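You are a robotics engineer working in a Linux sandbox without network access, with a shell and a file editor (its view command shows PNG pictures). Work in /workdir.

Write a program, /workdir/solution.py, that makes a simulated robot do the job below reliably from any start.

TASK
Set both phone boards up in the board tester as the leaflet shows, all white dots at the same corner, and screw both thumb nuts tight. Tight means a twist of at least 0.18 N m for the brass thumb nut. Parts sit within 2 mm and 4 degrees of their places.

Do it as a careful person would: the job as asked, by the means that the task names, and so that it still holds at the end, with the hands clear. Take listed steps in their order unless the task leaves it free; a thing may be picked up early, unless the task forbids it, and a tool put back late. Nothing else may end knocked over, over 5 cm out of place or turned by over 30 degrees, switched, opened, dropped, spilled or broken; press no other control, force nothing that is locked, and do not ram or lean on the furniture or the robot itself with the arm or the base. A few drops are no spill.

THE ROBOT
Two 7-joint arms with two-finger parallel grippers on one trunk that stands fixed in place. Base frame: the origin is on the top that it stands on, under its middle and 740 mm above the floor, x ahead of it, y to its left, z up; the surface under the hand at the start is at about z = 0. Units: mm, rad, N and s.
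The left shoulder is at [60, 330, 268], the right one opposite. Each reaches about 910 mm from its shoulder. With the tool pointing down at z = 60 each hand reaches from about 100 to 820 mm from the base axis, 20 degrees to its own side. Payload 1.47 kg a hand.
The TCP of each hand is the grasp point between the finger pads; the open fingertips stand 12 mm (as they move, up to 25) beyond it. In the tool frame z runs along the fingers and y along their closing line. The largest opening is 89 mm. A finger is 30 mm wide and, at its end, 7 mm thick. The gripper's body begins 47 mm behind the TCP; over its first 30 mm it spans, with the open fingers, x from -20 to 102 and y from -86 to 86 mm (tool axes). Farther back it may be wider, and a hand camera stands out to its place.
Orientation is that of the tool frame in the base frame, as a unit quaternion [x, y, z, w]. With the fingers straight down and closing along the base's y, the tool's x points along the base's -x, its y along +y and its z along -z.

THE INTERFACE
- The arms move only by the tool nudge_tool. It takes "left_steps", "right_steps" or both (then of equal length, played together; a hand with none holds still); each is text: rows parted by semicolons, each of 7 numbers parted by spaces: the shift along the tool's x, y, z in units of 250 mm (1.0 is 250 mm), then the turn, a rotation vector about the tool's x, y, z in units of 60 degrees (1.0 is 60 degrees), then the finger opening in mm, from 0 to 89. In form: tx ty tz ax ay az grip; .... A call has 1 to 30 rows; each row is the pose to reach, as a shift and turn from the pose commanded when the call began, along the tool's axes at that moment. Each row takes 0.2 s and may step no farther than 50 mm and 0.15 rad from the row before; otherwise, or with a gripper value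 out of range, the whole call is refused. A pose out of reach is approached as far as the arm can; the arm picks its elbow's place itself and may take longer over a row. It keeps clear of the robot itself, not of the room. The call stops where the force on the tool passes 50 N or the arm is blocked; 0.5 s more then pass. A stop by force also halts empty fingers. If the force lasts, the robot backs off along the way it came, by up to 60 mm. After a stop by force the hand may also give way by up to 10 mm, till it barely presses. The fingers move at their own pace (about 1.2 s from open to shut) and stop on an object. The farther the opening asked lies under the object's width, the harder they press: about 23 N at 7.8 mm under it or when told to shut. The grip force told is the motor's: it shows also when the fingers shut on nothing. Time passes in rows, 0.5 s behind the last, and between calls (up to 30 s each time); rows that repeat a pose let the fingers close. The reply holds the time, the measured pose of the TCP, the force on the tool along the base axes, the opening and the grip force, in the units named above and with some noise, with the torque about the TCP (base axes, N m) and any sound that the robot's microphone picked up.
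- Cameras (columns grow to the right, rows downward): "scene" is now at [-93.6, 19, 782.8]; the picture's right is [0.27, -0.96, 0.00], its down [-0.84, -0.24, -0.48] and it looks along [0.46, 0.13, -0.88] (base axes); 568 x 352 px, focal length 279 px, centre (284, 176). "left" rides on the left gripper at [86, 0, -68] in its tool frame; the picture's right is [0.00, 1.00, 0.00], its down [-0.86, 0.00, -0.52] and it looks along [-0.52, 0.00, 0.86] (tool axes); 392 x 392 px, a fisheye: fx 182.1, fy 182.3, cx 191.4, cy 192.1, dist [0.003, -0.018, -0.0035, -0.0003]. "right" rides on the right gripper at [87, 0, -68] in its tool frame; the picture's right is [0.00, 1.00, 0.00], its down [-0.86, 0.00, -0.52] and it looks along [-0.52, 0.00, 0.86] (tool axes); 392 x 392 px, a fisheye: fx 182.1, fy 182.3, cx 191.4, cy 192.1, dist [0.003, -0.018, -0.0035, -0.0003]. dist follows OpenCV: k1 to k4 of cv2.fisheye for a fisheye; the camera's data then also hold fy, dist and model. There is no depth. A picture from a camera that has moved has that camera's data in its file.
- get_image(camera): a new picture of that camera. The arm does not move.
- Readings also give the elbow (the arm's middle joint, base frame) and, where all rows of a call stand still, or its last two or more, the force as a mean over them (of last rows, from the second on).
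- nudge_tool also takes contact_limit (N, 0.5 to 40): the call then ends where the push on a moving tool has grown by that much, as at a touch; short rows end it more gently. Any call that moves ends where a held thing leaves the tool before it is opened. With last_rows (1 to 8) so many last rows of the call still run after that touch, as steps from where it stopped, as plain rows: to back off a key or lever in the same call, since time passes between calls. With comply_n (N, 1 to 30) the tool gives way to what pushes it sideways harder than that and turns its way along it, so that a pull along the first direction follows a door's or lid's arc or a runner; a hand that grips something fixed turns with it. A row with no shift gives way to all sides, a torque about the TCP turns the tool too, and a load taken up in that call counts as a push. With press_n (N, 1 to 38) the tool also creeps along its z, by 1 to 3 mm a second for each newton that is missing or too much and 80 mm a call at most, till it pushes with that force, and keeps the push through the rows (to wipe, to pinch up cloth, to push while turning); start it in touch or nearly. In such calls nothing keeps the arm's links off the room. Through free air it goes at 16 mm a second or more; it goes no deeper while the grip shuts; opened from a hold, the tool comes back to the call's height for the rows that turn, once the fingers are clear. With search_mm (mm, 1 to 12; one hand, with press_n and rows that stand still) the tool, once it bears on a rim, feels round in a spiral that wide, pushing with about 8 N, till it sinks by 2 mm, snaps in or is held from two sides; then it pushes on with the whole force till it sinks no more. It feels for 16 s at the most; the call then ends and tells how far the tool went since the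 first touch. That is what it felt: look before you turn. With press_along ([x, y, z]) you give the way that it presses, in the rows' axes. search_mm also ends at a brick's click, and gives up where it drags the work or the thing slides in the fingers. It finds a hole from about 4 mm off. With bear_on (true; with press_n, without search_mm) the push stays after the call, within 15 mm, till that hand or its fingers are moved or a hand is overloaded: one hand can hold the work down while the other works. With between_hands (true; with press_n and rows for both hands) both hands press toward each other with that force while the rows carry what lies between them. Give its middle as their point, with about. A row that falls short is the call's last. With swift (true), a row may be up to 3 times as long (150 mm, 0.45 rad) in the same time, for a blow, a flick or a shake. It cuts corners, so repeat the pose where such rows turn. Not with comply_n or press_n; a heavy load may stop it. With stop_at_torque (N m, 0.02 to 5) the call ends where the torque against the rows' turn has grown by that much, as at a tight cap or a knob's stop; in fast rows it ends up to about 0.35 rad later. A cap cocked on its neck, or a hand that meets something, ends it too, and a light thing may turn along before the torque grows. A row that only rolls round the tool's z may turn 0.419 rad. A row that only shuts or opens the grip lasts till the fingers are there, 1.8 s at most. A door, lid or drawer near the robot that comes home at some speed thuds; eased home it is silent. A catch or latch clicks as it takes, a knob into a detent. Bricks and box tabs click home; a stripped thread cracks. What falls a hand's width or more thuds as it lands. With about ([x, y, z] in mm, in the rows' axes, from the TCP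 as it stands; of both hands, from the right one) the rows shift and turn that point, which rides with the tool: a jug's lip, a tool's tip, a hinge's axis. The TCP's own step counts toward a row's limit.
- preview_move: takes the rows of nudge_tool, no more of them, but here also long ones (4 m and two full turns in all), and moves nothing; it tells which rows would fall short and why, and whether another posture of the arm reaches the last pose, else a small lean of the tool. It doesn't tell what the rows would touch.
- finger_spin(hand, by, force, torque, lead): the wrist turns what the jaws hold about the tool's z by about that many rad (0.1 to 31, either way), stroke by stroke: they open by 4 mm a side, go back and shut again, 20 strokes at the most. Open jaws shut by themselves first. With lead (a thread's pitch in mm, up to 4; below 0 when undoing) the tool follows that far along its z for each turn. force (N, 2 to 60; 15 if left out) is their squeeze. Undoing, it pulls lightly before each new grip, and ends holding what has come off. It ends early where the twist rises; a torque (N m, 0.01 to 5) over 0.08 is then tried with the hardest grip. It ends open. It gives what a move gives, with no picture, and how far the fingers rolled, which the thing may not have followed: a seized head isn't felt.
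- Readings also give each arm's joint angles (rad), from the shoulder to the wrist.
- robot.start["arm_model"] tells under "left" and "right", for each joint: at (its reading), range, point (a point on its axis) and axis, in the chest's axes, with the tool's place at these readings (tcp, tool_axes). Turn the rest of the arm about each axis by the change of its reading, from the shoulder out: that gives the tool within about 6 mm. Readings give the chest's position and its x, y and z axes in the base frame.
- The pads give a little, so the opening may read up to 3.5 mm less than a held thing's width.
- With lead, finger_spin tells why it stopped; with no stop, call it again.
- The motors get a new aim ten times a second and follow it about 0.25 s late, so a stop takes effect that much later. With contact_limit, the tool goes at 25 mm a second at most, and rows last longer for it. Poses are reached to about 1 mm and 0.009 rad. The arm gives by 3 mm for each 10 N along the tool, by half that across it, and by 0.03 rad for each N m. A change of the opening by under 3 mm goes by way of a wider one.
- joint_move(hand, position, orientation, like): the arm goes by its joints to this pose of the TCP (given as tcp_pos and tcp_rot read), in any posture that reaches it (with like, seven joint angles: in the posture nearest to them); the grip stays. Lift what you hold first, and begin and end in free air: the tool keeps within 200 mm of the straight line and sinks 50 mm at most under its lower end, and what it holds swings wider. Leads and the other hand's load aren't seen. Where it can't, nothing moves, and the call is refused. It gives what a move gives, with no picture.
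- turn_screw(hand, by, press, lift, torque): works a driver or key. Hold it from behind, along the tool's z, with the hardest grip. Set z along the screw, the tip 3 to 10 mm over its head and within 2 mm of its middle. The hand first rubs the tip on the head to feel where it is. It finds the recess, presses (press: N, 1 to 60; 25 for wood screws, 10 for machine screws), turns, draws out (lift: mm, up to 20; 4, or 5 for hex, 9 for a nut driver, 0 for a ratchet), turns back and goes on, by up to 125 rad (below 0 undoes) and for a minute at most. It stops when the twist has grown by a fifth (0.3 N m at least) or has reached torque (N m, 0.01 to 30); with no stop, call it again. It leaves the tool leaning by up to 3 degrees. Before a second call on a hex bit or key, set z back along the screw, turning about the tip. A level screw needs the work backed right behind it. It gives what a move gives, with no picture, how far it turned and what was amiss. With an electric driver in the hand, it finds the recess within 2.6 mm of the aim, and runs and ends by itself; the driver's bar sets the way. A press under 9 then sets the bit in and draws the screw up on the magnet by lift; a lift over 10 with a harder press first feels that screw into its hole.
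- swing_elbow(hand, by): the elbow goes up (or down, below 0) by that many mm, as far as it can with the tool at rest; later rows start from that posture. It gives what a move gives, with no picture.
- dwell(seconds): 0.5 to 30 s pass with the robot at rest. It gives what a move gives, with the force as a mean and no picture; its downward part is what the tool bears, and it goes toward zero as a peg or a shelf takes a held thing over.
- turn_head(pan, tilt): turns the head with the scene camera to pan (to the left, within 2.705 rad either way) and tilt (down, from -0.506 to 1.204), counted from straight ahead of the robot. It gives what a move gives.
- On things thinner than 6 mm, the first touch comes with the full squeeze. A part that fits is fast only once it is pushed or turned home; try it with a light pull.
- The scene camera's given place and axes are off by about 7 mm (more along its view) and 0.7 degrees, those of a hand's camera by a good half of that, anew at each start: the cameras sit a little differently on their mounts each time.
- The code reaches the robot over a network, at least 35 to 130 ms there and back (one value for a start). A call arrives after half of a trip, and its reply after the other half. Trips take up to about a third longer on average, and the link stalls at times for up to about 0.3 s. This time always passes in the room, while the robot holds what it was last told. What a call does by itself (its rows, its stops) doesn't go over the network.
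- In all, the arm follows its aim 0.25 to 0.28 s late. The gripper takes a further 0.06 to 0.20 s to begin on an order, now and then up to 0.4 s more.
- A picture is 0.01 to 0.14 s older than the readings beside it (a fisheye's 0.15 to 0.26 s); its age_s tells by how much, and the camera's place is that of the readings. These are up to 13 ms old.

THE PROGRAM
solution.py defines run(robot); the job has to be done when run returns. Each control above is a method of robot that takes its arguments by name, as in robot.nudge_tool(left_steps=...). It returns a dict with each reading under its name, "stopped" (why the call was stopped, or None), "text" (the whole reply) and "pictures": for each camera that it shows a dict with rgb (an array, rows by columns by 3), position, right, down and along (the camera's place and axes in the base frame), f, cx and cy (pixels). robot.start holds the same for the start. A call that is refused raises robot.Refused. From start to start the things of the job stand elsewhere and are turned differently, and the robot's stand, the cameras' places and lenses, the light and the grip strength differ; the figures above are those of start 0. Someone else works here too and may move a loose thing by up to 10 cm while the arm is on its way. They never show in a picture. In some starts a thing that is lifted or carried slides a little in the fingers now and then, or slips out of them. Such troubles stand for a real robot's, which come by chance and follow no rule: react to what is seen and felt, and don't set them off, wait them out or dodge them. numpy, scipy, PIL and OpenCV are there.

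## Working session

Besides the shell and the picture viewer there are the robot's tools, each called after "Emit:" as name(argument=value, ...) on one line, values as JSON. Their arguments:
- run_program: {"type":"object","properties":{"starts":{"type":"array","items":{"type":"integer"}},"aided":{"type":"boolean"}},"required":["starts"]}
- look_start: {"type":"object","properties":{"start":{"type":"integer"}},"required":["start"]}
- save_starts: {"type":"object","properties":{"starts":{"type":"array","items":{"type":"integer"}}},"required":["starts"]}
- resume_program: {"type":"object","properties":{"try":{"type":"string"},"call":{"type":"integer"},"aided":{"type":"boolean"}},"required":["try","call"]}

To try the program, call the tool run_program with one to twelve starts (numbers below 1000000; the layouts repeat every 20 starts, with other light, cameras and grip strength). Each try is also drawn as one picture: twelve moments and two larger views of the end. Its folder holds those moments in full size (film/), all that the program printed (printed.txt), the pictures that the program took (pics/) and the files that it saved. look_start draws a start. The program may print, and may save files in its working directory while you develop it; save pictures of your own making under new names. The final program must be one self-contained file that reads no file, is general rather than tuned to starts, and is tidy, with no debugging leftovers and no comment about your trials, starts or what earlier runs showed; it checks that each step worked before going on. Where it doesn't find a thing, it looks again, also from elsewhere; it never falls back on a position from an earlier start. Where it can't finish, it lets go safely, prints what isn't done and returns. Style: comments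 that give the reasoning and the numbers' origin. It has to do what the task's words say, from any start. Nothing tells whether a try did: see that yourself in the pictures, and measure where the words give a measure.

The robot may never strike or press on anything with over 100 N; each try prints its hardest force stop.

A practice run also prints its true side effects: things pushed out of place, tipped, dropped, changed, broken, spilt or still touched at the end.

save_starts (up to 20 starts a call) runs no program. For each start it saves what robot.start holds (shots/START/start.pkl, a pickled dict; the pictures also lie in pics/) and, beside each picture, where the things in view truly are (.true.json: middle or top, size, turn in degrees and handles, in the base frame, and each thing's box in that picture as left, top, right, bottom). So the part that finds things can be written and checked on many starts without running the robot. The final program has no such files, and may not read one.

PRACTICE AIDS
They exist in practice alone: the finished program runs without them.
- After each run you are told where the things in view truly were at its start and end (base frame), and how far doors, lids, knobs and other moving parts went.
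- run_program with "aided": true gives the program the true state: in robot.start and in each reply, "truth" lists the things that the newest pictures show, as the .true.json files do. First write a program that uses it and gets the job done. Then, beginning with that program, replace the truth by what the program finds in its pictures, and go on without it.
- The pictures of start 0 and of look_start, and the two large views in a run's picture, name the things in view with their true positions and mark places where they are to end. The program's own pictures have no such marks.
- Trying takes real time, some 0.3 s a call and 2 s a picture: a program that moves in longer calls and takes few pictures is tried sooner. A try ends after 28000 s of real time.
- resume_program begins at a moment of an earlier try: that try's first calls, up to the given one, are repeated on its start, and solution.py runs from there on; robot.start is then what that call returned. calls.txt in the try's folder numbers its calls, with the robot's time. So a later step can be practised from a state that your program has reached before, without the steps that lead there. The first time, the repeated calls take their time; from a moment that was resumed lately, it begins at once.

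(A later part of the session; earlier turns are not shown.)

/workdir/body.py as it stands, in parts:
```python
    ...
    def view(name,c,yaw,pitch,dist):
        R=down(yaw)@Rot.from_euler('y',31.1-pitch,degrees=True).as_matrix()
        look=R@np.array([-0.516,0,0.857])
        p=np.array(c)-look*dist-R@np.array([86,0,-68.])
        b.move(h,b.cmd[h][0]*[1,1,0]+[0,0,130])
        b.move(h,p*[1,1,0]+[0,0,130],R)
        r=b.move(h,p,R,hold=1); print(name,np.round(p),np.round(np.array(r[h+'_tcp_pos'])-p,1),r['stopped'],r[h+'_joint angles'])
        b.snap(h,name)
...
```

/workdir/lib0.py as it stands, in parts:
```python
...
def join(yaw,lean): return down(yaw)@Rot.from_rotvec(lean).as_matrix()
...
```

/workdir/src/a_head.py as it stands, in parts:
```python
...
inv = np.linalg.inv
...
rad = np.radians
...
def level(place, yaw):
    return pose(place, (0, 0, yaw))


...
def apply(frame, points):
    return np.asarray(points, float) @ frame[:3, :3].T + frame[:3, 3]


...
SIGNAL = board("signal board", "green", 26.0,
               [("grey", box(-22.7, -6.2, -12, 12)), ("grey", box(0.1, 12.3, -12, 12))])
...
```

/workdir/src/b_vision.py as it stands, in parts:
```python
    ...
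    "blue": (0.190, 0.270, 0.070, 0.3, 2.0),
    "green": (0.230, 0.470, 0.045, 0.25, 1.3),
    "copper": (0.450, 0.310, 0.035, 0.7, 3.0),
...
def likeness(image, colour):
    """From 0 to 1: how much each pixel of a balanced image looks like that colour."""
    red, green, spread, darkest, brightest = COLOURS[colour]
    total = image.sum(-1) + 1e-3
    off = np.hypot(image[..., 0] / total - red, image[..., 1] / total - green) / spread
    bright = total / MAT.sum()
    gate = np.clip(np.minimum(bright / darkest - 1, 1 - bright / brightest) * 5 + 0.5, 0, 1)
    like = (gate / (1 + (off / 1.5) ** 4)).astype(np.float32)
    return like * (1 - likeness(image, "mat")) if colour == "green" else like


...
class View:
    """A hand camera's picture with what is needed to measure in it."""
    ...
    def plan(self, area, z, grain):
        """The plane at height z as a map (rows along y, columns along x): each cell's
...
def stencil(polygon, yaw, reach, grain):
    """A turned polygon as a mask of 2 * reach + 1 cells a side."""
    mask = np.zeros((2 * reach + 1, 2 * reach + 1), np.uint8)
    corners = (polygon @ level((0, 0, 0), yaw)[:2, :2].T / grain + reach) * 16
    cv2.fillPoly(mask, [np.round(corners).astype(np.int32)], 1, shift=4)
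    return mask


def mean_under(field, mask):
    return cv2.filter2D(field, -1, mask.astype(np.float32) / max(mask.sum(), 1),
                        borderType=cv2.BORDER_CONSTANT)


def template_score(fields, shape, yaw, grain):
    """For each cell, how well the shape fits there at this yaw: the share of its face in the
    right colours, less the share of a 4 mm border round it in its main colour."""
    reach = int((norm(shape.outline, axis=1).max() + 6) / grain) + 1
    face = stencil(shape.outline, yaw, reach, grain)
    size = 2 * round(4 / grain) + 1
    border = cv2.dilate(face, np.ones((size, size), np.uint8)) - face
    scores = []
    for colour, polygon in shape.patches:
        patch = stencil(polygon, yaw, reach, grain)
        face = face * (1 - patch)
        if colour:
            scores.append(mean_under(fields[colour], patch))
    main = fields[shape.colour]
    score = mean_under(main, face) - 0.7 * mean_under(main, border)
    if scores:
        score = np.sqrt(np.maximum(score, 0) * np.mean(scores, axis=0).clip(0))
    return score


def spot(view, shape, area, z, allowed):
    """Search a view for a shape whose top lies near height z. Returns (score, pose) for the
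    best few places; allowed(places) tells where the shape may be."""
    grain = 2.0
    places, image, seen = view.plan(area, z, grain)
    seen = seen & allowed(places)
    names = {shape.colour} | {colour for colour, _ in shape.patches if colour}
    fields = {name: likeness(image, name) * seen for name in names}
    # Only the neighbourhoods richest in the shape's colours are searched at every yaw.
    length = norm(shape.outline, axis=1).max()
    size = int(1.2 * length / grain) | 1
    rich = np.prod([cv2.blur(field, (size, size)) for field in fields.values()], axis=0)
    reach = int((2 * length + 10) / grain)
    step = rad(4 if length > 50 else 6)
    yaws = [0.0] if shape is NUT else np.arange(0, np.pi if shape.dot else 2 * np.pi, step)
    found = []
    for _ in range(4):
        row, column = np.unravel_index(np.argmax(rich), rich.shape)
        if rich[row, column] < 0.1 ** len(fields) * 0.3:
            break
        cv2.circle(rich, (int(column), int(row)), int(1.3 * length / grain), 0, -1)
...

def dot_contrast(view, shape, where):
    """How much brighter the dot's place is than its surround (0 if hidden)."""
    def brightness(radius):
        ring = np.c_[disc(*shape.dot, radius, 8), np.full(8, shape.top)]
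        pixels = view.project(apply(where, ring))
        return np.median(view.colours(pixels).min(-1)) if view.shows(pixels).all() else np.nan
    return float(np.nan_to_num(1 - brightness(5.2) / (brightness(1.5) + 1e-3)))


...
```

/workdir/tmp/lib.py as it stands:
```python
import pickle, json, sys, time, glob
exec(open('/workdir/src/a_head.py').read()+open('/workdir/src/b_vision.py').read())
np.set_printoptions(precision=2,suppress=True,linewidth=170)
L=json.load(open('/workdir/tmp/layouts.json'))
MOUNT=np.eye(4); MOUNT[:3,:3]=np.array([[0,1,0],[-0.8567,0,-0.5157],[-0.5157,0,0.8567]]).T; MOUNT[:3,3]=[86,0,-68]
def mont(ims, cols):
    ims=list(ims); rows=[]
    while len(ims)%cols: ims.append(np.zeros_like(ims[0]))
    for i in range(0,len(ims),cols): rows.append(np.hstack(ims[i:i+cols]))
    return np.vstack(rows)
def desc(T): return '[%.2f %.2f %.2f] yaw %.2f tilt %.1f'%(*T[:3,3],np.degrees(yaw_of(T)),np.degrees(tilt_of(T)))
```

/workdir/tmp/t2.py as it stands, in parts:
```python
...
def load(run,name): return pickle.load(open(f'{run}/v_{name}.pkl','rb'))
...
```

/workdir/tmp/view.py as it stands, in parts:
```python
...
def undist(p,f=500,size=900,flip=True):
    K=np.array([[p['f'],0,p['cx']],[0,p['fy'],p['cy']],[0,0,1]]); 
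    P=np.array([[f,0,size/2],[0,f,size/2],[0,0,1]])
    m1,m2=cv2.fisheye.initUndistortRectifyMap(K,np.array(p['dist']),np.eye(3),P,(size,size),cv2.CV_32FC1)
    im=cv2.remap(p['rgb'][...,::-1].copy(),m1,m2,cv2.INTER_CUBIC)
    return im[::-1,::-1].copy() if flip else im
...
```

View /workdir/tmp/a.png

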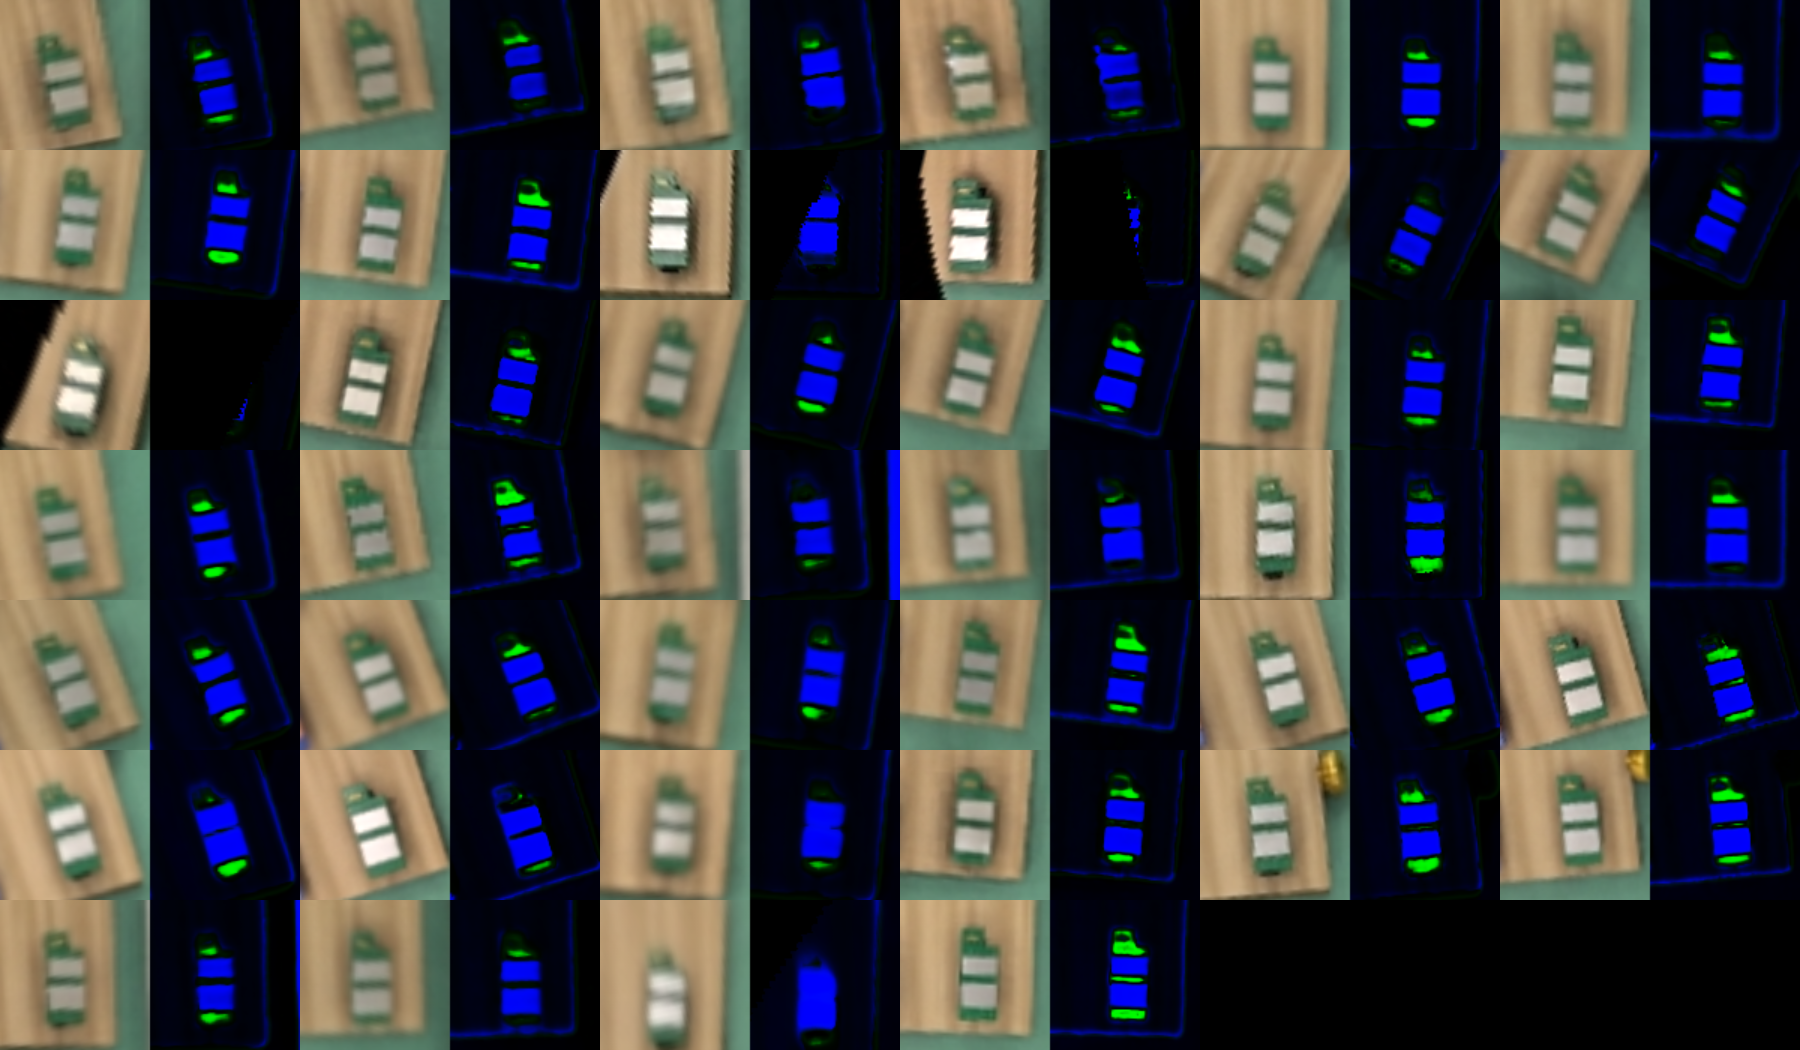

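```bash
cd /workdir; python3 - <<'E'
s=open('src/b_vision.py').read()
s=s.replace('''    like = (gate / (1 + (off / 1.5) ** 4)).astype(np.float32)
    return like * (1 - likeness(image, "mat")) if colour == "green" else like
''','''    return (gate / (1 + (off / 1.5) ** 4)).astype(np.float32)
''')
s=s.replace('''"green": (0.230, 0.470, 0.045, 0.25, 1.3),''','''"green": (0.260, 0.440, 0.050, 0.25, 1.4),''')
a=s.index('def template_score'); b=s.index('def dot_contrast')
s=s[:a]+'''def template_score(fields, shape, yaw, grain):
    """For each cell, how well the shape fits there at this yaw: the share of its face in the
    right colours, less the share of a 4 mm border round it in its most telling colour."""
    reach = int((norm(shape.outline, axis=1).max() + 6) / grain) + 1
    face = stencil(shape.outline, yaw, reach, grain)
    size = 2 * round(4 / grain) + 1
    border = cv2.dilate(face, np.ones((size, size), np.uint8)) - face
    regions = {}
    for colour, polygon in shape.patches:
        patch = stencil(polygon, yaw, reach, grain)
        face = face * (1 - patch)
        if colour:
            regions[colour] = regions.get(colour, 0) | patch
    regions[shape.colour] = face
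    shares = [mean_under(fields[colour], mask).clip(0) for colour, mask in regions.items()]
    telling = "grey" if shape.colour == "green" else shape.colour   # the mat is green too
    return np.prod(shares, axis=0) ** (1 / len(shares)) - 0.9 * mean_under(fields[telling], border)


def spot(view, shape, area, z, allowed):
    """Search a view for a shape whose top lies near height z. Returns (score, pose) for the
    best few places; allowed(places) tells where the shape may be."""
    grain = 2.0 if area[1] - area[0] < 300 or shape.thin else 3.0
    places, image, seen = view.plan(area, z, grain)
    seen = seen & allowed(places)
    names = {shape.colour} | {colour for colour, _ in shape.patches if colour}
    fields = {name: likeness(image, name) * seen for name in names}
    length = norm(shape.outline, axis=1).max()
    step = rad(4 if length > 50 else 7.5)
    yaws = [0.0] if shape is NUT else np.arange(0, np.pi if shape.dot else 2 * np.pi, step)
    best, best_yaw = np.zeros(seen.shape), np.zeros(seen.shape)
    for yaw in yaws:
        score = template_score(fields, shape, yaw, grain)
        best_yaw[score > best] = yaw
        best = np.maximum(best, score)
    found = []
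    while len(found) < 4 and best.max() > 0.1:
        cell = np.unravel_index(np.argmax(best), best.shape)
        found.append((float(best[cell]), level(places[cell] - shape.top * UP, best_yaw[cell])))
        best[norm(places - places[cell], axis=2) < 1.5 * length] = 0
    return found


'''+s[b:]
open('src/b_vision.py','w').write(s)
E
python3 tmp/t1.py
```

```text
0 leaf 0.78 [-7.  2.] -0 0.76 [ 1. -7.] 1 | tes 0.84,0.75 F0.38 | loc 0.77,0.69 F0.21 | sig 0.52,0.47 F0.46 | pin 0.70,0.60 F0.00 | log 0.58,0.54 F0.33 | pre 0.83 F0.10 | thu 0.59,0.58,0.68,0.56 F0.17 12.0s
1 leaf 0.71 [-5.  1.] -1 0.69 [-4. 17.] -1 | tes 0.82,0.76 F0.43 | loc 0.73,0.72 F0.12 | sig 0.53,0.45 F0.43 | pin 0.62,0.58 F0.00 | log 0.60,0.64 F0.32 | pre 0.77,0.53 F0.10 | thu 0.62,0.58,0.75,0.66 F0.18 11.3s
2 leaf 0.84 [-8. -2.] 0 0.76 [-0. 10.] 0 | tes 0.53 F0.24 | loc 0.80,0.72 F0.24 | sig 0.57,0.52 F0.52 | pin 0.73,0.67 F0.00 | log 0.51,0.52 F0.32 | pre 0.74,0.37 F0.11 | thu 0.58,0.46,0.63,0.57 F0.21 10.6s
3 leaf 0.72 [  4. -12.] 0 0.69 [3. 4.] 0 | tes 0.80,0.65 F0.36 | loc 0.78 F0.43 | sig 0.56,0.60 F0.42 | pin 0.71,0.64 F0.00 | log 0.58,0.56 F0.31 | pre 0.78 F0.11 | thu 0.66,0.59,0.67,0.66 F0.17 10.5s
4 leaf 0.66 [-1.  2.] -2 0.63 [-8. -2.] 1 | tes 0.83,0.69 F0.31 | loc 0.84 F0.15 | sig  F0.47 | pin 0.74,0.65 F0.00 | log  F0.33 | pre 0.82 F0.00 | thu 0.65,0.54,0.72,0.70 F0.15 10.8s
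5 leaf 0.78 [-2. -1.] 0 0.76 [-2. -5.] 0 | tes 0.78,0.79 F0.31 | loc 0.75,0.71 F0.16 | sig 0.50,0.48 F0.42 | pin 0.62,0.65 F0.10 | log 0.55,0.59 F0.31 | pre 0.76,0.64 F0.00 | thu 0.62,0.52,0.63,0.60 F0.20 11.3s
6 leaf 0.75 [-4. -1.] 0 0.69 [-4.  7.] 0 | tes 0.80,0.81 F0.25 | loc 0.83 F0.43 | sig 0.61 F0.42 | pin 0.67,0.54 F0.00 | log 0.60 F0.32 | pre 0.63 F0.00 | thu 0.48,0.70,0.69 F0.19 15.0s
7 leaf 0.75 [-4. -3.] -0 0.75 [-4. -3.] 1 | tes 0.78,0.72 F0.36 | loc 0.79 F0.22 | sig 0.56,0.61 F0.45 | pin 0.69,0.46 F0.00 | log 0.60,0.61 F0.31 | pre 0.78 F0.00 | thu 0.63,0.62,0.69,0.67 F0.17 15.3s
8 leaf 0.76 [ 2. -2.] -0 0.74 [-2. -6.] 1 | tes 0.76,0.72 F0.27 | loc 0.79,0.76 F0.14 | sig 0.57,0.62 F0.40 | pin 0.69,0.67 F0.00 | log 0.57,0.41 F0.32 | pre 0.78,0.50 F0.12 | thu 0.63,0.57,0.63,0.62 F0.20 15.5s
9 leaf 0.78 [-7.  7.] -1 0.77 [-3.  6.] -1 | tes 0.81,0.77 F0.30 | loc 0.76,0.73 F0.12 | sig 0.56,0.57 F0.44 | pin 0.72,0.69 F0.11 | log 0.58,0.57 F0.32 | pre 0.78,0.48 F0.10 | thu 0.56,0.49,0.60,0.55 F0.21 11.0s
10 leaf 0.73 [-8. -7.] -2 0.74 [-4.  1.] 0 | tes 0.80,0.79 F0.30 | loc 0.74 F0.15 | sig 0.47,0.54 F0.45 | pin 0.67 F0.48 | log 0.55,0.60 F0.31 | pre 0.74 F0.00 | thu 0.59,0.49,0.67,0.59 F0.21 13.8s
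11 leaf 0.74 [-1. -2.] -1 0.68 [ 8. 18.] -1 | tes 0.83,0.63 F0.14 | loc 0.82,0.67 F0.19 | sig 0.61,0.56 F0.42 | pin 0.73,0.62 F0.00 | log 0.49,0.59 F0.30 | pre 0.77 F0.18 | thu 0.62,0.71,0.68 F0.18 13.0s
12 leaf 0.69 [ 0. 20.] -2 0.63 [ 1. -4.] 1 | tes 0.82,0.61 F0.28 | loc 0.77 F0.13 | sig 0.56,0.57 F0.46 | pin 0.63,0.52 F0.10 | log 0.59,0.55 F0.29 | pre 0.72 F0.10 | thu 0.59,0.59,0.65,0.46 F0.22 13.1s
13 leaf 0.74 [1. 8.] 0 0.67 [ 2. -4.] 0 | tes 0.77,0.71 F0.37 | loc 0.80 F0.13 | sig 0.55,0.53 F0.46 | pin 0.61 F0.39 | log 0.58,0.57 F0.33 | pre 0.81 F0.11 | thu 0.66,0.60,0.70 F0.21 13.8s
14 leaf 0.73 [-0. -9.] 1 0.61 [-1. -1.] 1 | tes 0.82,0.40 F0.21 | loc 0.81 F0.11 | sig 0.62,0.64 F0.40 | pin 0.72 F0.22 | log 0.47,0.54 F0.32 | pre 0.74 F0.00 | thu 0.60,0.46,0.68,0.67 F0.21 14.7s
15 leaf 0.67 [-3. 20.] -1 0.62 [ 4. 35.] -1 | tes 0.76,0.62 F0.17 | loc 0.82 F0.00 | sig 0.55,0.61 F0.42 | pin 0.69 F0.40 | log 0.49,0.39 F0.32 | pre 0.70 F0.10 | thu 0.54,0.41,0.71,0.49 F0.18 14.3s
16 leaf 0.72 [-2. -2.] 1 0.74 [-1. -6.] 1 | tes 0.79,0.78 F0.18 | loc 0.77,0.62 F0.12 | sig 0.49,0.63 F0.43 | pin 0.62,0.57 F0.00 | log 0.57,0.64 F0.30 | pre 0.75 F0.00 | thu 0.61,0.57,0.71,0.70 F0.17 14.0s
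17 leaf 0.63 [-3.  4.] 0 0.66 [ 1. -3.] 0 | tes 0.81,0.75 F0.21 | loc 0.83 F0.10 | sig 0.62,0.61 F0.41 | pin 0.69 F0.12 | log 0.53,0.50 F0.30 | pre  F0.28 | thu 0.48,0.43,0.50,0.49 F0.18 13.6s
18 leaf 0.71 [-7. -6.] -0 0.74 [-4.  2.] 1 | tes 0.79,0.44 F0.33 | loc 0.78 F0.30 | sig 0.50,0.49(-179) F0.46 | pin 0.67,0.61 F0.00 | log 0.57,0.54 F0.32 | pre 0.82 F0.12 | thu 0.64,0.54,0.67,0.27 F0.20 13.9s
19 leaf 0.76 [-9. -1.] -2 0.71 [4. 6.] 0 | tes 0.39,0.77 F0.25 | loc 0.82,0.77 F0.11 | sig 0.39,0.59 F0.46 | pin 0.75,0.65 F0.00 | log 0.58 F0.33 | pre 0.78,0.74 F0.00 | thu 0.47,0.68 F0.22 13.7s
```

```bash
cd /workdir; python3 - <<'E'
s=open('src/b_vision.py').read()
a=s.index('def template_score'); b=s.index('def spot')
s=s[:a]+'''def template_score(fields, shape, yaw, grain):
    """For each cell, how well the shape fits there at this yaw: the share of its face in the
    right colours, less that of a border (3 to 9 mm out, clear of the blur) in them."""
    reach = int((norm(shape.outline, axis=1).max() + 13) / grain) + 1
    face = stencil(shape.outline, yaw, reach, grain)
    away = cv2.distanceTransform(1 - face, cv2.DIST_L2, 3) * grain
    border = (away > 3) & (away <= 9)
    regions = {}
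    for colour, polygon in shape.patches:
        patch = stencil(polygon, yaw, reach, grain)
        face = face * (1 - patch)
        if colour:
            regions[colour] = regions.get(colour, 0) | patch
    regions[shape.colour] = face
    shares = [mean_under(fields[colour], mask).clip(0) for colour, mask in regions.items()]
    # The ground may well share one colour with a board, but not all of them.
    spill = np.min([mean_under(fields[colour], border) for colour in regions], axis=0)
    return np.prod(shares, axis=0) ** (1 / min(len(shares), 2)) - len(shares) * spill


'''+s[b:]
open('src/b_vision.py','w').write(s)
E
python3 tmp/t1.py | cut -d'|' -f2-
```

```text
 tes 0.86,0.85 F0.42 | loc 0.80,0.73 F0.21 | sig 0.51,0.43 F0.38 | pin 0.83,0.68 F0.00 | log 0.45,0.29 F0.00 | pre 0.85 F0.10 | thu 0.70,0.63,0.77,0.57 F0.17 19.1s
 tes 0.90,0.92 F0.47 | loc 0.78,0.81 F0.12 | sig 0.55,0.45 F0.36 | pin 0.78,0.73 F0.00 | log 0.46,0.46 F0.00 | pre 0.84,0.58 F0.11 | thu 0.70,0.66,0.79,0.78 F0.19 18.1s
 tes 0.56 F0.27 | loc 0.84,0.77 F0.24 | sig 0.57,0.47 F0.52 | pin 0.80,0.80 F0.11 | log 0.40,0.30 F0.00 | pre 0.77,0.38 F0.11 | thu 0.60,0.48,0.64,0.57 F0.21 16.0s
 tes 0.81,0.66 F0.40 | loc 0.83 F0.43 | sig 0.60,0.59 F0.40 | pin 0.82,0.80 F0.00 | log 0.51,0.43 F0.00 | pre 0.85 F0.13 | thu 0.72,0.62,0.73,0.68 F0.17 17.7s
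 tes 0.84,0.71 F0.31 | loc 0.88 F0.15 | sig 0.35 F0.39 | pin 0.80,0.76 F0.00 | log  F0.00 | pre 0.87 F0.11 | thu 0.70,0.60,0.73,0.70 F0.17 18.3s
 tes 0.83,0.82 F0.35 | loc 0.81,0.78 F0.16 | sig 0.48,0.47 F0.34 | pin 0.79,0.75 F0.13 | log 0.45,0.42 F0.00 | pre 0.83,0.68 F0.00 | thu 0.65,0.54,0.66,0.63 F0.21 16.5s
 tes 0.81,0.90 F0.25 | loc 0.86 F0.46 | sig 0.56 F0.38 | pin 0.80,0.69 F0.00 | log 0.39 F0.00 | pre 0.65 F0.11 | thu 0.53,0.71,0.71 F0.18 19.6s
 tes 0.80,0.73 F0.37 | loc 0.84 F0.22 | sig 0.54,0.56 F0.38 | pin 0.77,0.50 F0.00 | log 0.48,0.38 F0.00 | pre 0.87 F0.10 | thu 0.71,0.65,0.73,0.71 F0.19 18.2s
 tes 0.76,0.74 F0.27 | loc 0.85,0.80 F0.15 | sig 0.57,0.61 F0.33 | pin 0.83,0.72 F0.11 | log 0.48,0.28 F0.00 | pre 0.85,0.54 F0.13 | thu 0.71,0.59,0.70,0.63 F0.24 16.3s
 tes 0.85,0.80 F0.33 | loc 0.79,0.79 F0.12 | sig 0.58,0.56 F0.38 | pin 0.82,0.77 F0.13 | log 0.50,0.39 F0.00 | pre 0.83,0.49 F0.00 | thu 0.58,0.52,0.60,0.56 F0.19 21.1s
 tes 0.80,0.84 F0.35 | loc 0.79 F0.15 | sig 0.48,0.52 F0.37 | pin 0.80 F0.52 | log 0.44,0.40 F0.00 | pre 0.80 F0.00 | thu 0.66,0.63,0.71,0.67 F0.21 14.6s
 tes 0.87,0.86 F0.14 | loc 0.86,0.74 F0.20 | sig 0.63,0.59 F0.32 | pin 0.81,0.72 F0.00 | log 0.35,0.44 F0.00 | pre 0.84 F0.18 | thu 0.68,0.74,0.71 F0.19 20.4s
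 tes 0.90,0.66 F0.28 | loc 0.89 F0.13 | sig 0.58,0.58 F0.42 | pin 0.80,0.56(-10) F0.13 | log 0.48,0.34 F0.00 | pre 0.77 F0.00 | thu 0.69,0.61,0.67,0.56 F0.24 19.3s
 tes 0.86,0.75 F0.44 | loc 0.84 F0.14 | sig 0.57,0.51 F0.38 | pin 0.83 F0.43 | log 0.49,0.45 F0.00 | pre 0.84 F0.11 | thu 0.70,0.70,0.73 F0.23 18.0s
 tes 0.85,0.43 F0.21 | loc 0.85 F0.11 | sig 0.62,0.59 F0.33 | pin 0.81 F0.22 | log 0.35,0.28 F0.00 | pre 0.82 F0.00 | thu 0.62,0.49,0.69,0.67 F0.19 16.2s
 tes 0.89,0.70 F0.18 | loc 0.90 F0.10 | sig 0.59,0.64 F0.37 | pin 0.81 F0.42 | log 0.40,0.26 F0.00 | pre 0.83 F0.11 | thu 0.57,0.43,0.72,0.49 F0.20 18.9s
 tes 0.95,0.79 F0.18 | loc 0.81,0.66 F0.12 | sig 0.50,0.57 F0.36 | pin 0.74,0.62 F0.00 | log 0.39,0.44 F0.00 | pre 0.89 F0.00 | thu 0.65,0.61,0.72,0.71 F0.16 19.1s
 tes 0.85,0.77 F0.21 | loc 0.86 F0.10 | sig 0.65,0.59 F0.35 | pin 0.79 F0.12 | log 0.42,0.31 F0.00 | pre  F0.29 | thu 0.51,0.43,0.50,0.49 F0.20 17.5s
 tes 0.85,0.48 F0.34 | loc 0.84 F0.31 | sig 0.50,0.45 F0.37 | pin 0.85,0.67 F0.00 | log 0.47,0.30 F0.00 | pre 0.86 F0.11 | thu 0.67,0.57,0.70,0.29 F0.19 19.4s
 tes 0.41,0.81 F0.25 | loc 0.83,0.83 F0.12 | sig 0.43(-175),0.60 F0.37 | pin 0.79,0.81 F0.00 | log 0.45 F0.00 | pre 0.83,0.77 F0.10 | thu 0.49,0.69 F0.19 16.0s
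```

```bash
cd /workdir; cat > tmp/t3.py <<'E'
from lib import *
ims=[]
for s in range(0,20,2):
    d=pickle.load(open(f'shots/{s}/start.pkl','rb')); out=[]
    tr=L[str(s)]['signal board']
    c=L[str(s)]['board tester leaflet']; a=rad(c[3]+90); T=level([c[0]-96.5*np.cos(a),c[1]-96.5*np.sin(a),0],a)
    allowed=lambda P: ~((apply(inv(T),P)[...,0]>-3)&(abs(apply(inv(T),P)[...,1])<230+apply(inv(T),P)[...,0]*1.5))
    for h in ['left','right']:
        v=View(d['pictures'][h],MOUNT,np.eye(4),89)
        sp=spot(v,SIGNAL,(60,680,-380,620),20,allowed)
        out.append(' '.join('%.2f%s'%(sc,'*' if np.hypot(w[0,3]-tr[0],w[1,3]-tr[1])<22 else np.round(w[:2,3])) for sc,w in sp))
        w=[w for sc,w in sp if np.hypot(w[0,3]-tr[0],w[1,3]-tr[1])>22][0]
        pl,im,seen=v.plan((w[0,3]-50,w[0,3]+49.9,w[1,3]-50,w[1,3]+49.9),20,1.0)
        g=likeness(im,'green'); k=likeness(im,'grey')
        ims.append(cv2.resize(np.hstack([im.clip(0,255)[...,::-1],np.dstack([k,g,k*0])*255*seen[...,None]]).astype(np.uint8),None,fx=1.5,fy=1.5))
    print(s,' | '.join(out))
cv2.imwrite('tmp/a.png',mont(ims,4))
E
python3 tmp/t3.py
```

```text
0 0.51* 0.38[540. 204.] 0.38[ 554. -176.] 0.24[350. 364.] | 0.43* 0.35[540. 182.] 0.33[ 556. -196.] 0.27[ 552. -140.]
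2 0.57* 0.40[176. 162.] 0.38[496. 338.] 0.36[496. -32.] | 0.52[556. 604.] 0.47* 0.32[498. -44.] 0.32[498. 338.]
4 0.35* 0.34[558. 388.] 0.33[550.  10.] 0.24[546. 124.] | 0.36[370. 242.] 0.34[550.   6.] 0.33[556. 376.] 0.24[546. 126.]
6 0.38[270. 238.] 0.31[532. 288.] 0.24[534. -72.] 0.24[532. 190.] | 0.56* 0.37[ 532. -100.] 0.35[532. 282.] 0.22[404. 520.]
8 0.57* 0.34[484.  32.] 0.29[496. 390.] 0.26[490. 148.] | 0.61* 0.30[484.  18.] 0.29[ 108. -294.] 0.29[494. 378.]
10 0.48* 0.38[ 492. -188.] 0.38[492. 196.] 0.25[ 332. -178.] | 0.52* 0.36[ 494. -188.] 0.34[492. 186.] 0.33[654. 530.]
12 0.58* 0.42[596. 606.] 0.36[484. -26.] 0.29[494. 360.] | 0.58* 0.29[486. -38.] 0.25[486.  40.] 0.25[306. 188.]
14 0.62* 0.31[498. 346.] 0.25[494. 208.] 0.24[360. 472.] | 0.59* 0.29[490. -38.] 0.28[498. 320.] 0.25[292. 118.]
16 0.50* 0.36[122. 326.] 0.34[488. 454.] 0.31[462.  70.] | 0.57* 0.32[486. 426.] 0.30[460.  58.] 0.28[580. 606.]
18 0.50* 0.38[506. 216.] 0.37[ 500. -162.] 0.28[388. 416.] | 0.45* 0.34[ 502. -172.] 0.31[508. 206.] 0.25[508.  18.]
```

View /workdir/tmp/a.png

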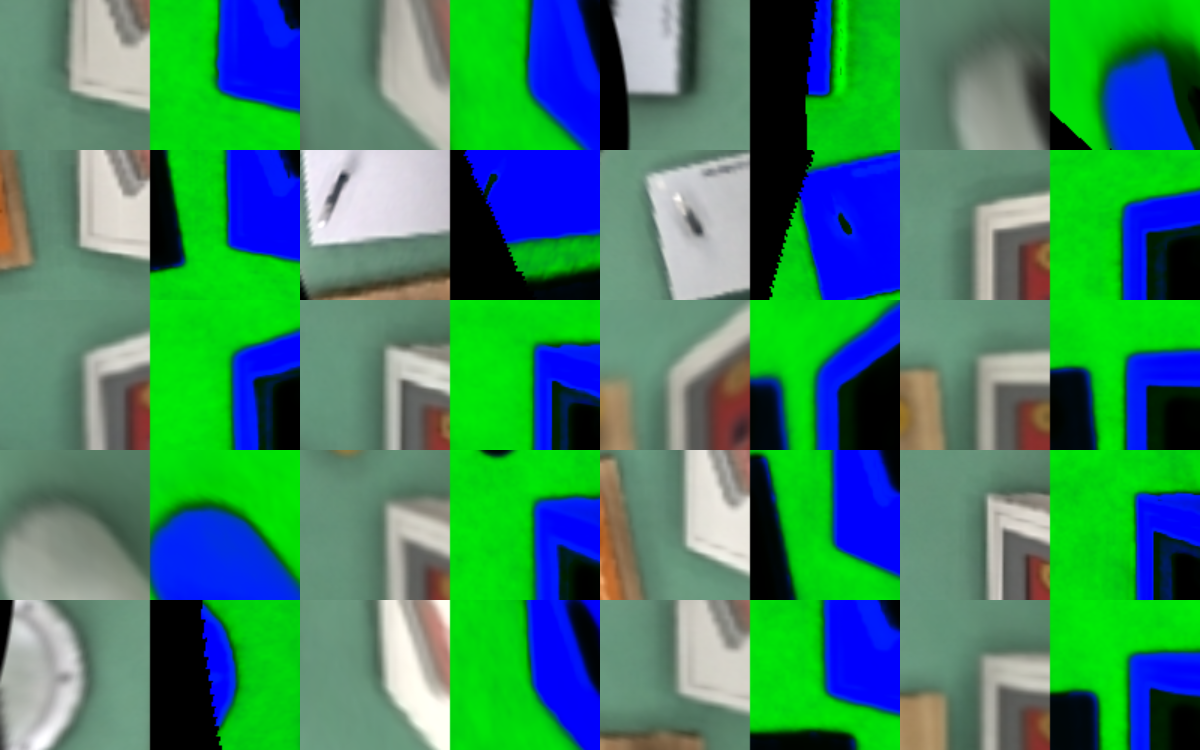

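```bash
cd /workdir; python3 - <<'E'
s=open('src/b_vision.py').read()
s=s.replace('''    seen = seen & allowed(places)
''','')
s=s.replace('''    found = []
    while len(found) < 4''','''    best *= allowed(places) & seen
    found = []
    while len(found) < 4''')
s=s.replace('''    fields = {name: likeness(image, name) * seen for name in names}
''','''    # What is hidden counts a little as any colour: a part may lie half behind a finger.
    fields = {name: np.where(seen, likeness(image, name), np.float32(0.3)) for name in names}
''')
open('src/b_vision.py','w').write(s)
E
python3 tmp/t1.py | cut -d'|' -f2-
```

```text
 tes 0.86,0.85 F0.43 | loc 0.80,0.68 F0.25 | sig 0.51,0.43 F0.24 | pin 0.83,0.68 F0.00 | log 0.45,0.29 F0.00 | pre 0.85 F0.10 | thu 0.70,0.63,0.77,0.57 F0.17 21.7s
 tes 0.90,0.92 F0.46 | loc 0.78,0.81 F0.20 | sig 0.55,0.45 F0.29 | pin 0.78,0.73 F0.11 | log 0.46,0.46 F0.00 | pre 0.84,0.56 F0.12 | thu 0.70,0.66,0.79,0.78 F0.19 15.2s
 tes 0.55 F0.25 | loc 0.84,0.73 F0.23 | sig 0.57,0.47 F0.52 | pin 0.80,0.80 F0.13 | log 0.40,0.30 F0.00 | pre 0.77,0.36 F0.12 | thu 0.60,0.48,0.64,0.57 F0.21 16.6s
 tes 0.81,0.64 F0.40 | loc 0.83,0.39 F0.25 | sig 0.60,0.59 F0.26 | pin 0.82,0.80 F0.00 | log 0.51,0.43 F0.00 | pre 0.85 F0.13 | thu 0.72,0.62,0.73,0.68 F0.17 19.1s
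 tes 0.84,0.69 F0.22 | loc 0.88 F0.21 | sig 0.21 F0.25 | pin 0.80,0.76 F0.00 | log  F0.00 | pre 0.87 F0.11 | thu 0.70,0.55,0.73,0.70 F0.17 17.0s
 tes 0.83,0.82 F0.35 | loc 0.81,0.78 F0.25 | sig 0.48,0.47 F0.25 | pin 0.79,0.75 F0.11 | log 0.45,0.42 F0.00 | pre 0.83,0.65 F0.12 | thu 0.65,0.54,0.66,0.63 F0.21 15.7s
 tes 0.79,0.90 F0.23 | loc 0.86,0.42 F0.26 | sig 0.56 F0.24 | pin 0.80,0.64 F0.00 | log 0.39 F0.00 | pre 0.59 F0.00 | thu 0.53,0.71,0.71 F0.16 19.3s
 tes 0.80,0.73 F0.37 | loc 0.84 F0.24 | sig 0.54,0.56 F0.25 | pin 0.77,0.46 F0.11 | log 0.48,0.38 F0.00 | pre 0.87 F0.12 | thu 0.71,0.65,0.73,0.71 F0.16 14.9s
 tes 0.76,0.74 F0.30 | loc 0.85,0.75 F0.22 | sig 0.57,0.61 F0.25 | pin 0.83,0.72 F0.12 | log 0.48,0.28 F0.00 | pre 0.85,0.53 F0.13 | thu 0.71,0.59,0.70,0.63 F0.24 20.0s
 tes 0.85,0.80 F0.37 | loc 0.79,0.79 F0.23 | sig 0.58,0.56 F0.29 | pin 0.82,0.77 F0.12 | log 0.50,0.39 F0.00 | pre 0.83,0.47 F0.12 | thu 0.58,0.52,0.60,0.56 F0.19 15.7s
 tes 0.80,0.84 F0.35 | loc 0.79 F0.24 | sig 0.48,0.52 F0.25 | pin 0.80,0.48 F0.11 | log 0.44,0.40 F0.00 | pre 0.80 F0.12 | thu 0.66,0.63,0.71,0.67 F0.18 15.8s
 tes 0.87,0.86 F0.23 | loc 0.86,0.70 F0.22 | sig 0.63,0.59 F0.23 | pin 0.81,0.72 F0.14 | log 0.18,0.44 F0.00 | pre 0.84 F0.16 | thu 0.68,0.74,0.71 F0.19 15.5s
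 tes 0.90,0.64 F0.22 | loc 0.89 F0.24 | sig 0.58,0.58 F0.42 | pin 0.80,0.53 F0.13 | log 0.48,0.34 F0.00 | pre 0.77 F0.12 | thu 0.69,0.61,0.67,0.56 F0.19 17.3s
 tes 0.86,0.73 F0.44 | loc 0.84 F0.22 | sig 0.57,0.51 F0.27 | pin 0.83 F0.41 | log 0.49,0.45 F0.00 | pre 0.84 F0.11 | thu 0.70,0.70,0.73 F0.18 18.5s
 tes 0.85 F0.29 | loc 0.85 F0.23 | sig 0.62,0.59 F0.24 | pin 0.81 F0.20 | log 0.35,0.28 F0.00 | pre 0.82 F0.00 | thu 0.62,0.46,0.69,0.67 F0.17 18.0s
 tes 0.89,0.68 F0.24 | loc 0.90 F0.17 | sig 0.59,0.64 F0.25 | pin 0.81,0.38 F0.12 | log 0.40,0.26 F0.00 | pre 0.78 F0.12 | thu 0.57,0.43,0.72,0.49 F0.16 17.2s
 tes 0.95,0.74 F0.22 | loc 0.81,0.62 F0.15 | sig 0.50,0.57 F0.26 | pin 0.74,0.62 F0.00 | log 0.39,0.44 F0.00 | pre 0.89 F0.00 | thu 0.65,0.61,0.72,0.71 F0.16 19.2s
 tes 0.85,0.77 F0.21 | loc 0.86 F0.17 | sig 0.65,0.59 F0.24 | pin 0.79 F0.12 | log 0.42,0.31 F0.00 | pre 0.26 F0.00 | thu 0.51,0.43,0.50,0.49 F0.16 17.1s
 tes 0.85,0.47 F0.34 | loc 0.84,0.28 F0.26 | sig 0.50,0.45 F0.28 | pin 0.85,0.65 F0.00 | log 0.47,0.30 F0.00 | pre 0.86 F0.11 | thu 0.67,0.57,0.70,0.29 F0.19 19.4s
 tes 0.80 F0.32 | loc 0.83,0.83 F0.21 | sig 0.42(-175),0.60 F0.26 | pin 0.79,0.81 F0.14 | log 0.45 F0.00 | pre 0.83,0.74 F0.14 | thu 0.49,0.69 F0.19 18.5s
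```

```bash
cd /workdir; python3 - <<'E'
import sys; sys.path.insert(0,'tmp')
from view import *
p=load('runs/002_start0','leaf_all')['pic']
a=undist(p,f=420,size=900)
b=undist(load('runs/002_start0','leaf_12')['pic'],f=420,size=900)
cv2.imwrite('tmp/a.png',np.hstack([a,b]))
E
cat runs/002_start0/printed.txt | head -40
```

```text
{'name': 'tester base', 'centre': [256.0, 22.0, 29.0], 'size': [150.0, 90.0, 58.0], 'yaw': 85.0, 'tilt': 0, 'foot_top_z': [0.0, 58.0]}
{'name': 'locating plate', 'centre': [370.0, 289.0, 22.0], 'size': [120.0, 52.0, 9.0], 'yaw': -103.0, 'tilt': 0, 'foot_top_z': [17.0, 26.0]}
{'name': 'signal board', 'centre': [489.0, -83.0, 19.0], 'size': [62.0, 26.0, 3.0], 'yaw': -101.0, 'tilt': 0, 'foot_top_z': [17.0, 20.0]}
{'name': 'pin plate', 'centre': [453.0, 270.0, 22.0], 'size': [120.0, 44.0, 9.0], 'yaw': -103.0, 'tilt': 0, 'foot_top_z': [17.0, 26.0]}
{'name': 'logic board', 'centre': [418.0, -69.0, 19.0], 'size': [62.0, 26.0, 3.0], 'yaw': -101.0, 'tilt': 0, 'foot_top_z': [17.0, 20.0]}
{'name': 'pressure plate', 'centre': [287.0, 308.0, 21.0], 'size': [120.0, 40.0, 8.0], 'yaw': -103.0, 'tilt': 0, 'foot_top_z': [17.0, 25.0]}
{'name': 'brass thumb nut', 'centre': [241.0, -213.0, 8.0], 'size': [26.0, 26.0, 15.0], 'yaw': -54.0, 'tilt': 0, 'foot_top_z': [0.0, 15.0]}
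{'name': 'brass thumb nut', 'centre': [493.0, -173.0, 17.0], 'size': [26.0, 26.0, 15.0], 'yaw': -91.0, 'tilt': 0, 'foot_top_z': [9.0, 24.0]}
{'name': 'board rest', 'centre': [448.0, -103.0, 9.0], 'size': [140.0, 150.0, 17.0], 'yaw': -101.0, 'tilt': 0, 'foot_top_z': [0.0, 17.0]}
{'name': 'plate rest', 'centre': [370.0, 289.0, 9.0], 'size': [150.0, 250.0, 17.0], 'yaw': -103.0, 'tilt': 0, 'foot_top_z': [0.0, 17.0]}
{'name': 'board tester leaflet', 'centre': [659.0, 14.0, 133.0], 'size': [420.0, 193.0, 265.0], 'yaw': -88.0, 'tilt': 0, 'foot_top_z': [0.0, 265.0]}
t: 2.5
left_tcp_pos: [469.4, 14.0, 257.5]
left_tcp_rot: [0.0, 0.962, 0.0, 0.274]
left_wrist_force: [-0.7, 0.5, 1.2]
left_wrist_torque: [0.01, 0.02, -0.02]
left_finger_gap: 88.9
left_finger_force: 0.0
left_joint angles: [0.991, -0.106, -0.216, 2.222, -0.639, 0.71, -1.943]
left_elbow: [82.3, 321.3, 562.2]
right_tcp_pos: [380.5, -349.7, 300.7]
right_tcp_rot: [0.001, 1.0, -0.001, 0.0]
right_wrist_force: [-0.2, 0.3, 0.1]
right_wrist_torque: [0.0, 0.04, 0.0]
right_finger_gap: 88.3
right_finger_force: 0.1
right_joint angles: [1.131, -0.915, -0.791, 2.285, -0.6, 1.592, -2.576]
right_elbow: [1.6, -533.8, 477.0]
left joints allow a turn about the tool's z of: [1.047, -4.887]
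chest position: [0.1, 0.1, 267.9]
chest axes: [[1.0, 0.0, 0.0], [0.0, 1.0, 0.0], [0.0, 0.0, 1.0]]
head pan, tilt: [0.279, 1.07] dict_keys([])
None [629.4, 154.2, 266.7]
None [629.4, 15.2, 269.5]
None [627.6, -126.8, 267.9]
None [587.6, 153.1, 187.1]
None [589.5, 16.3, 188.0]
None [587.9, -127.6, 187.1]
None [550.3, 152.2, 132.1]
None [554.1, 15.4, 132.7]
```

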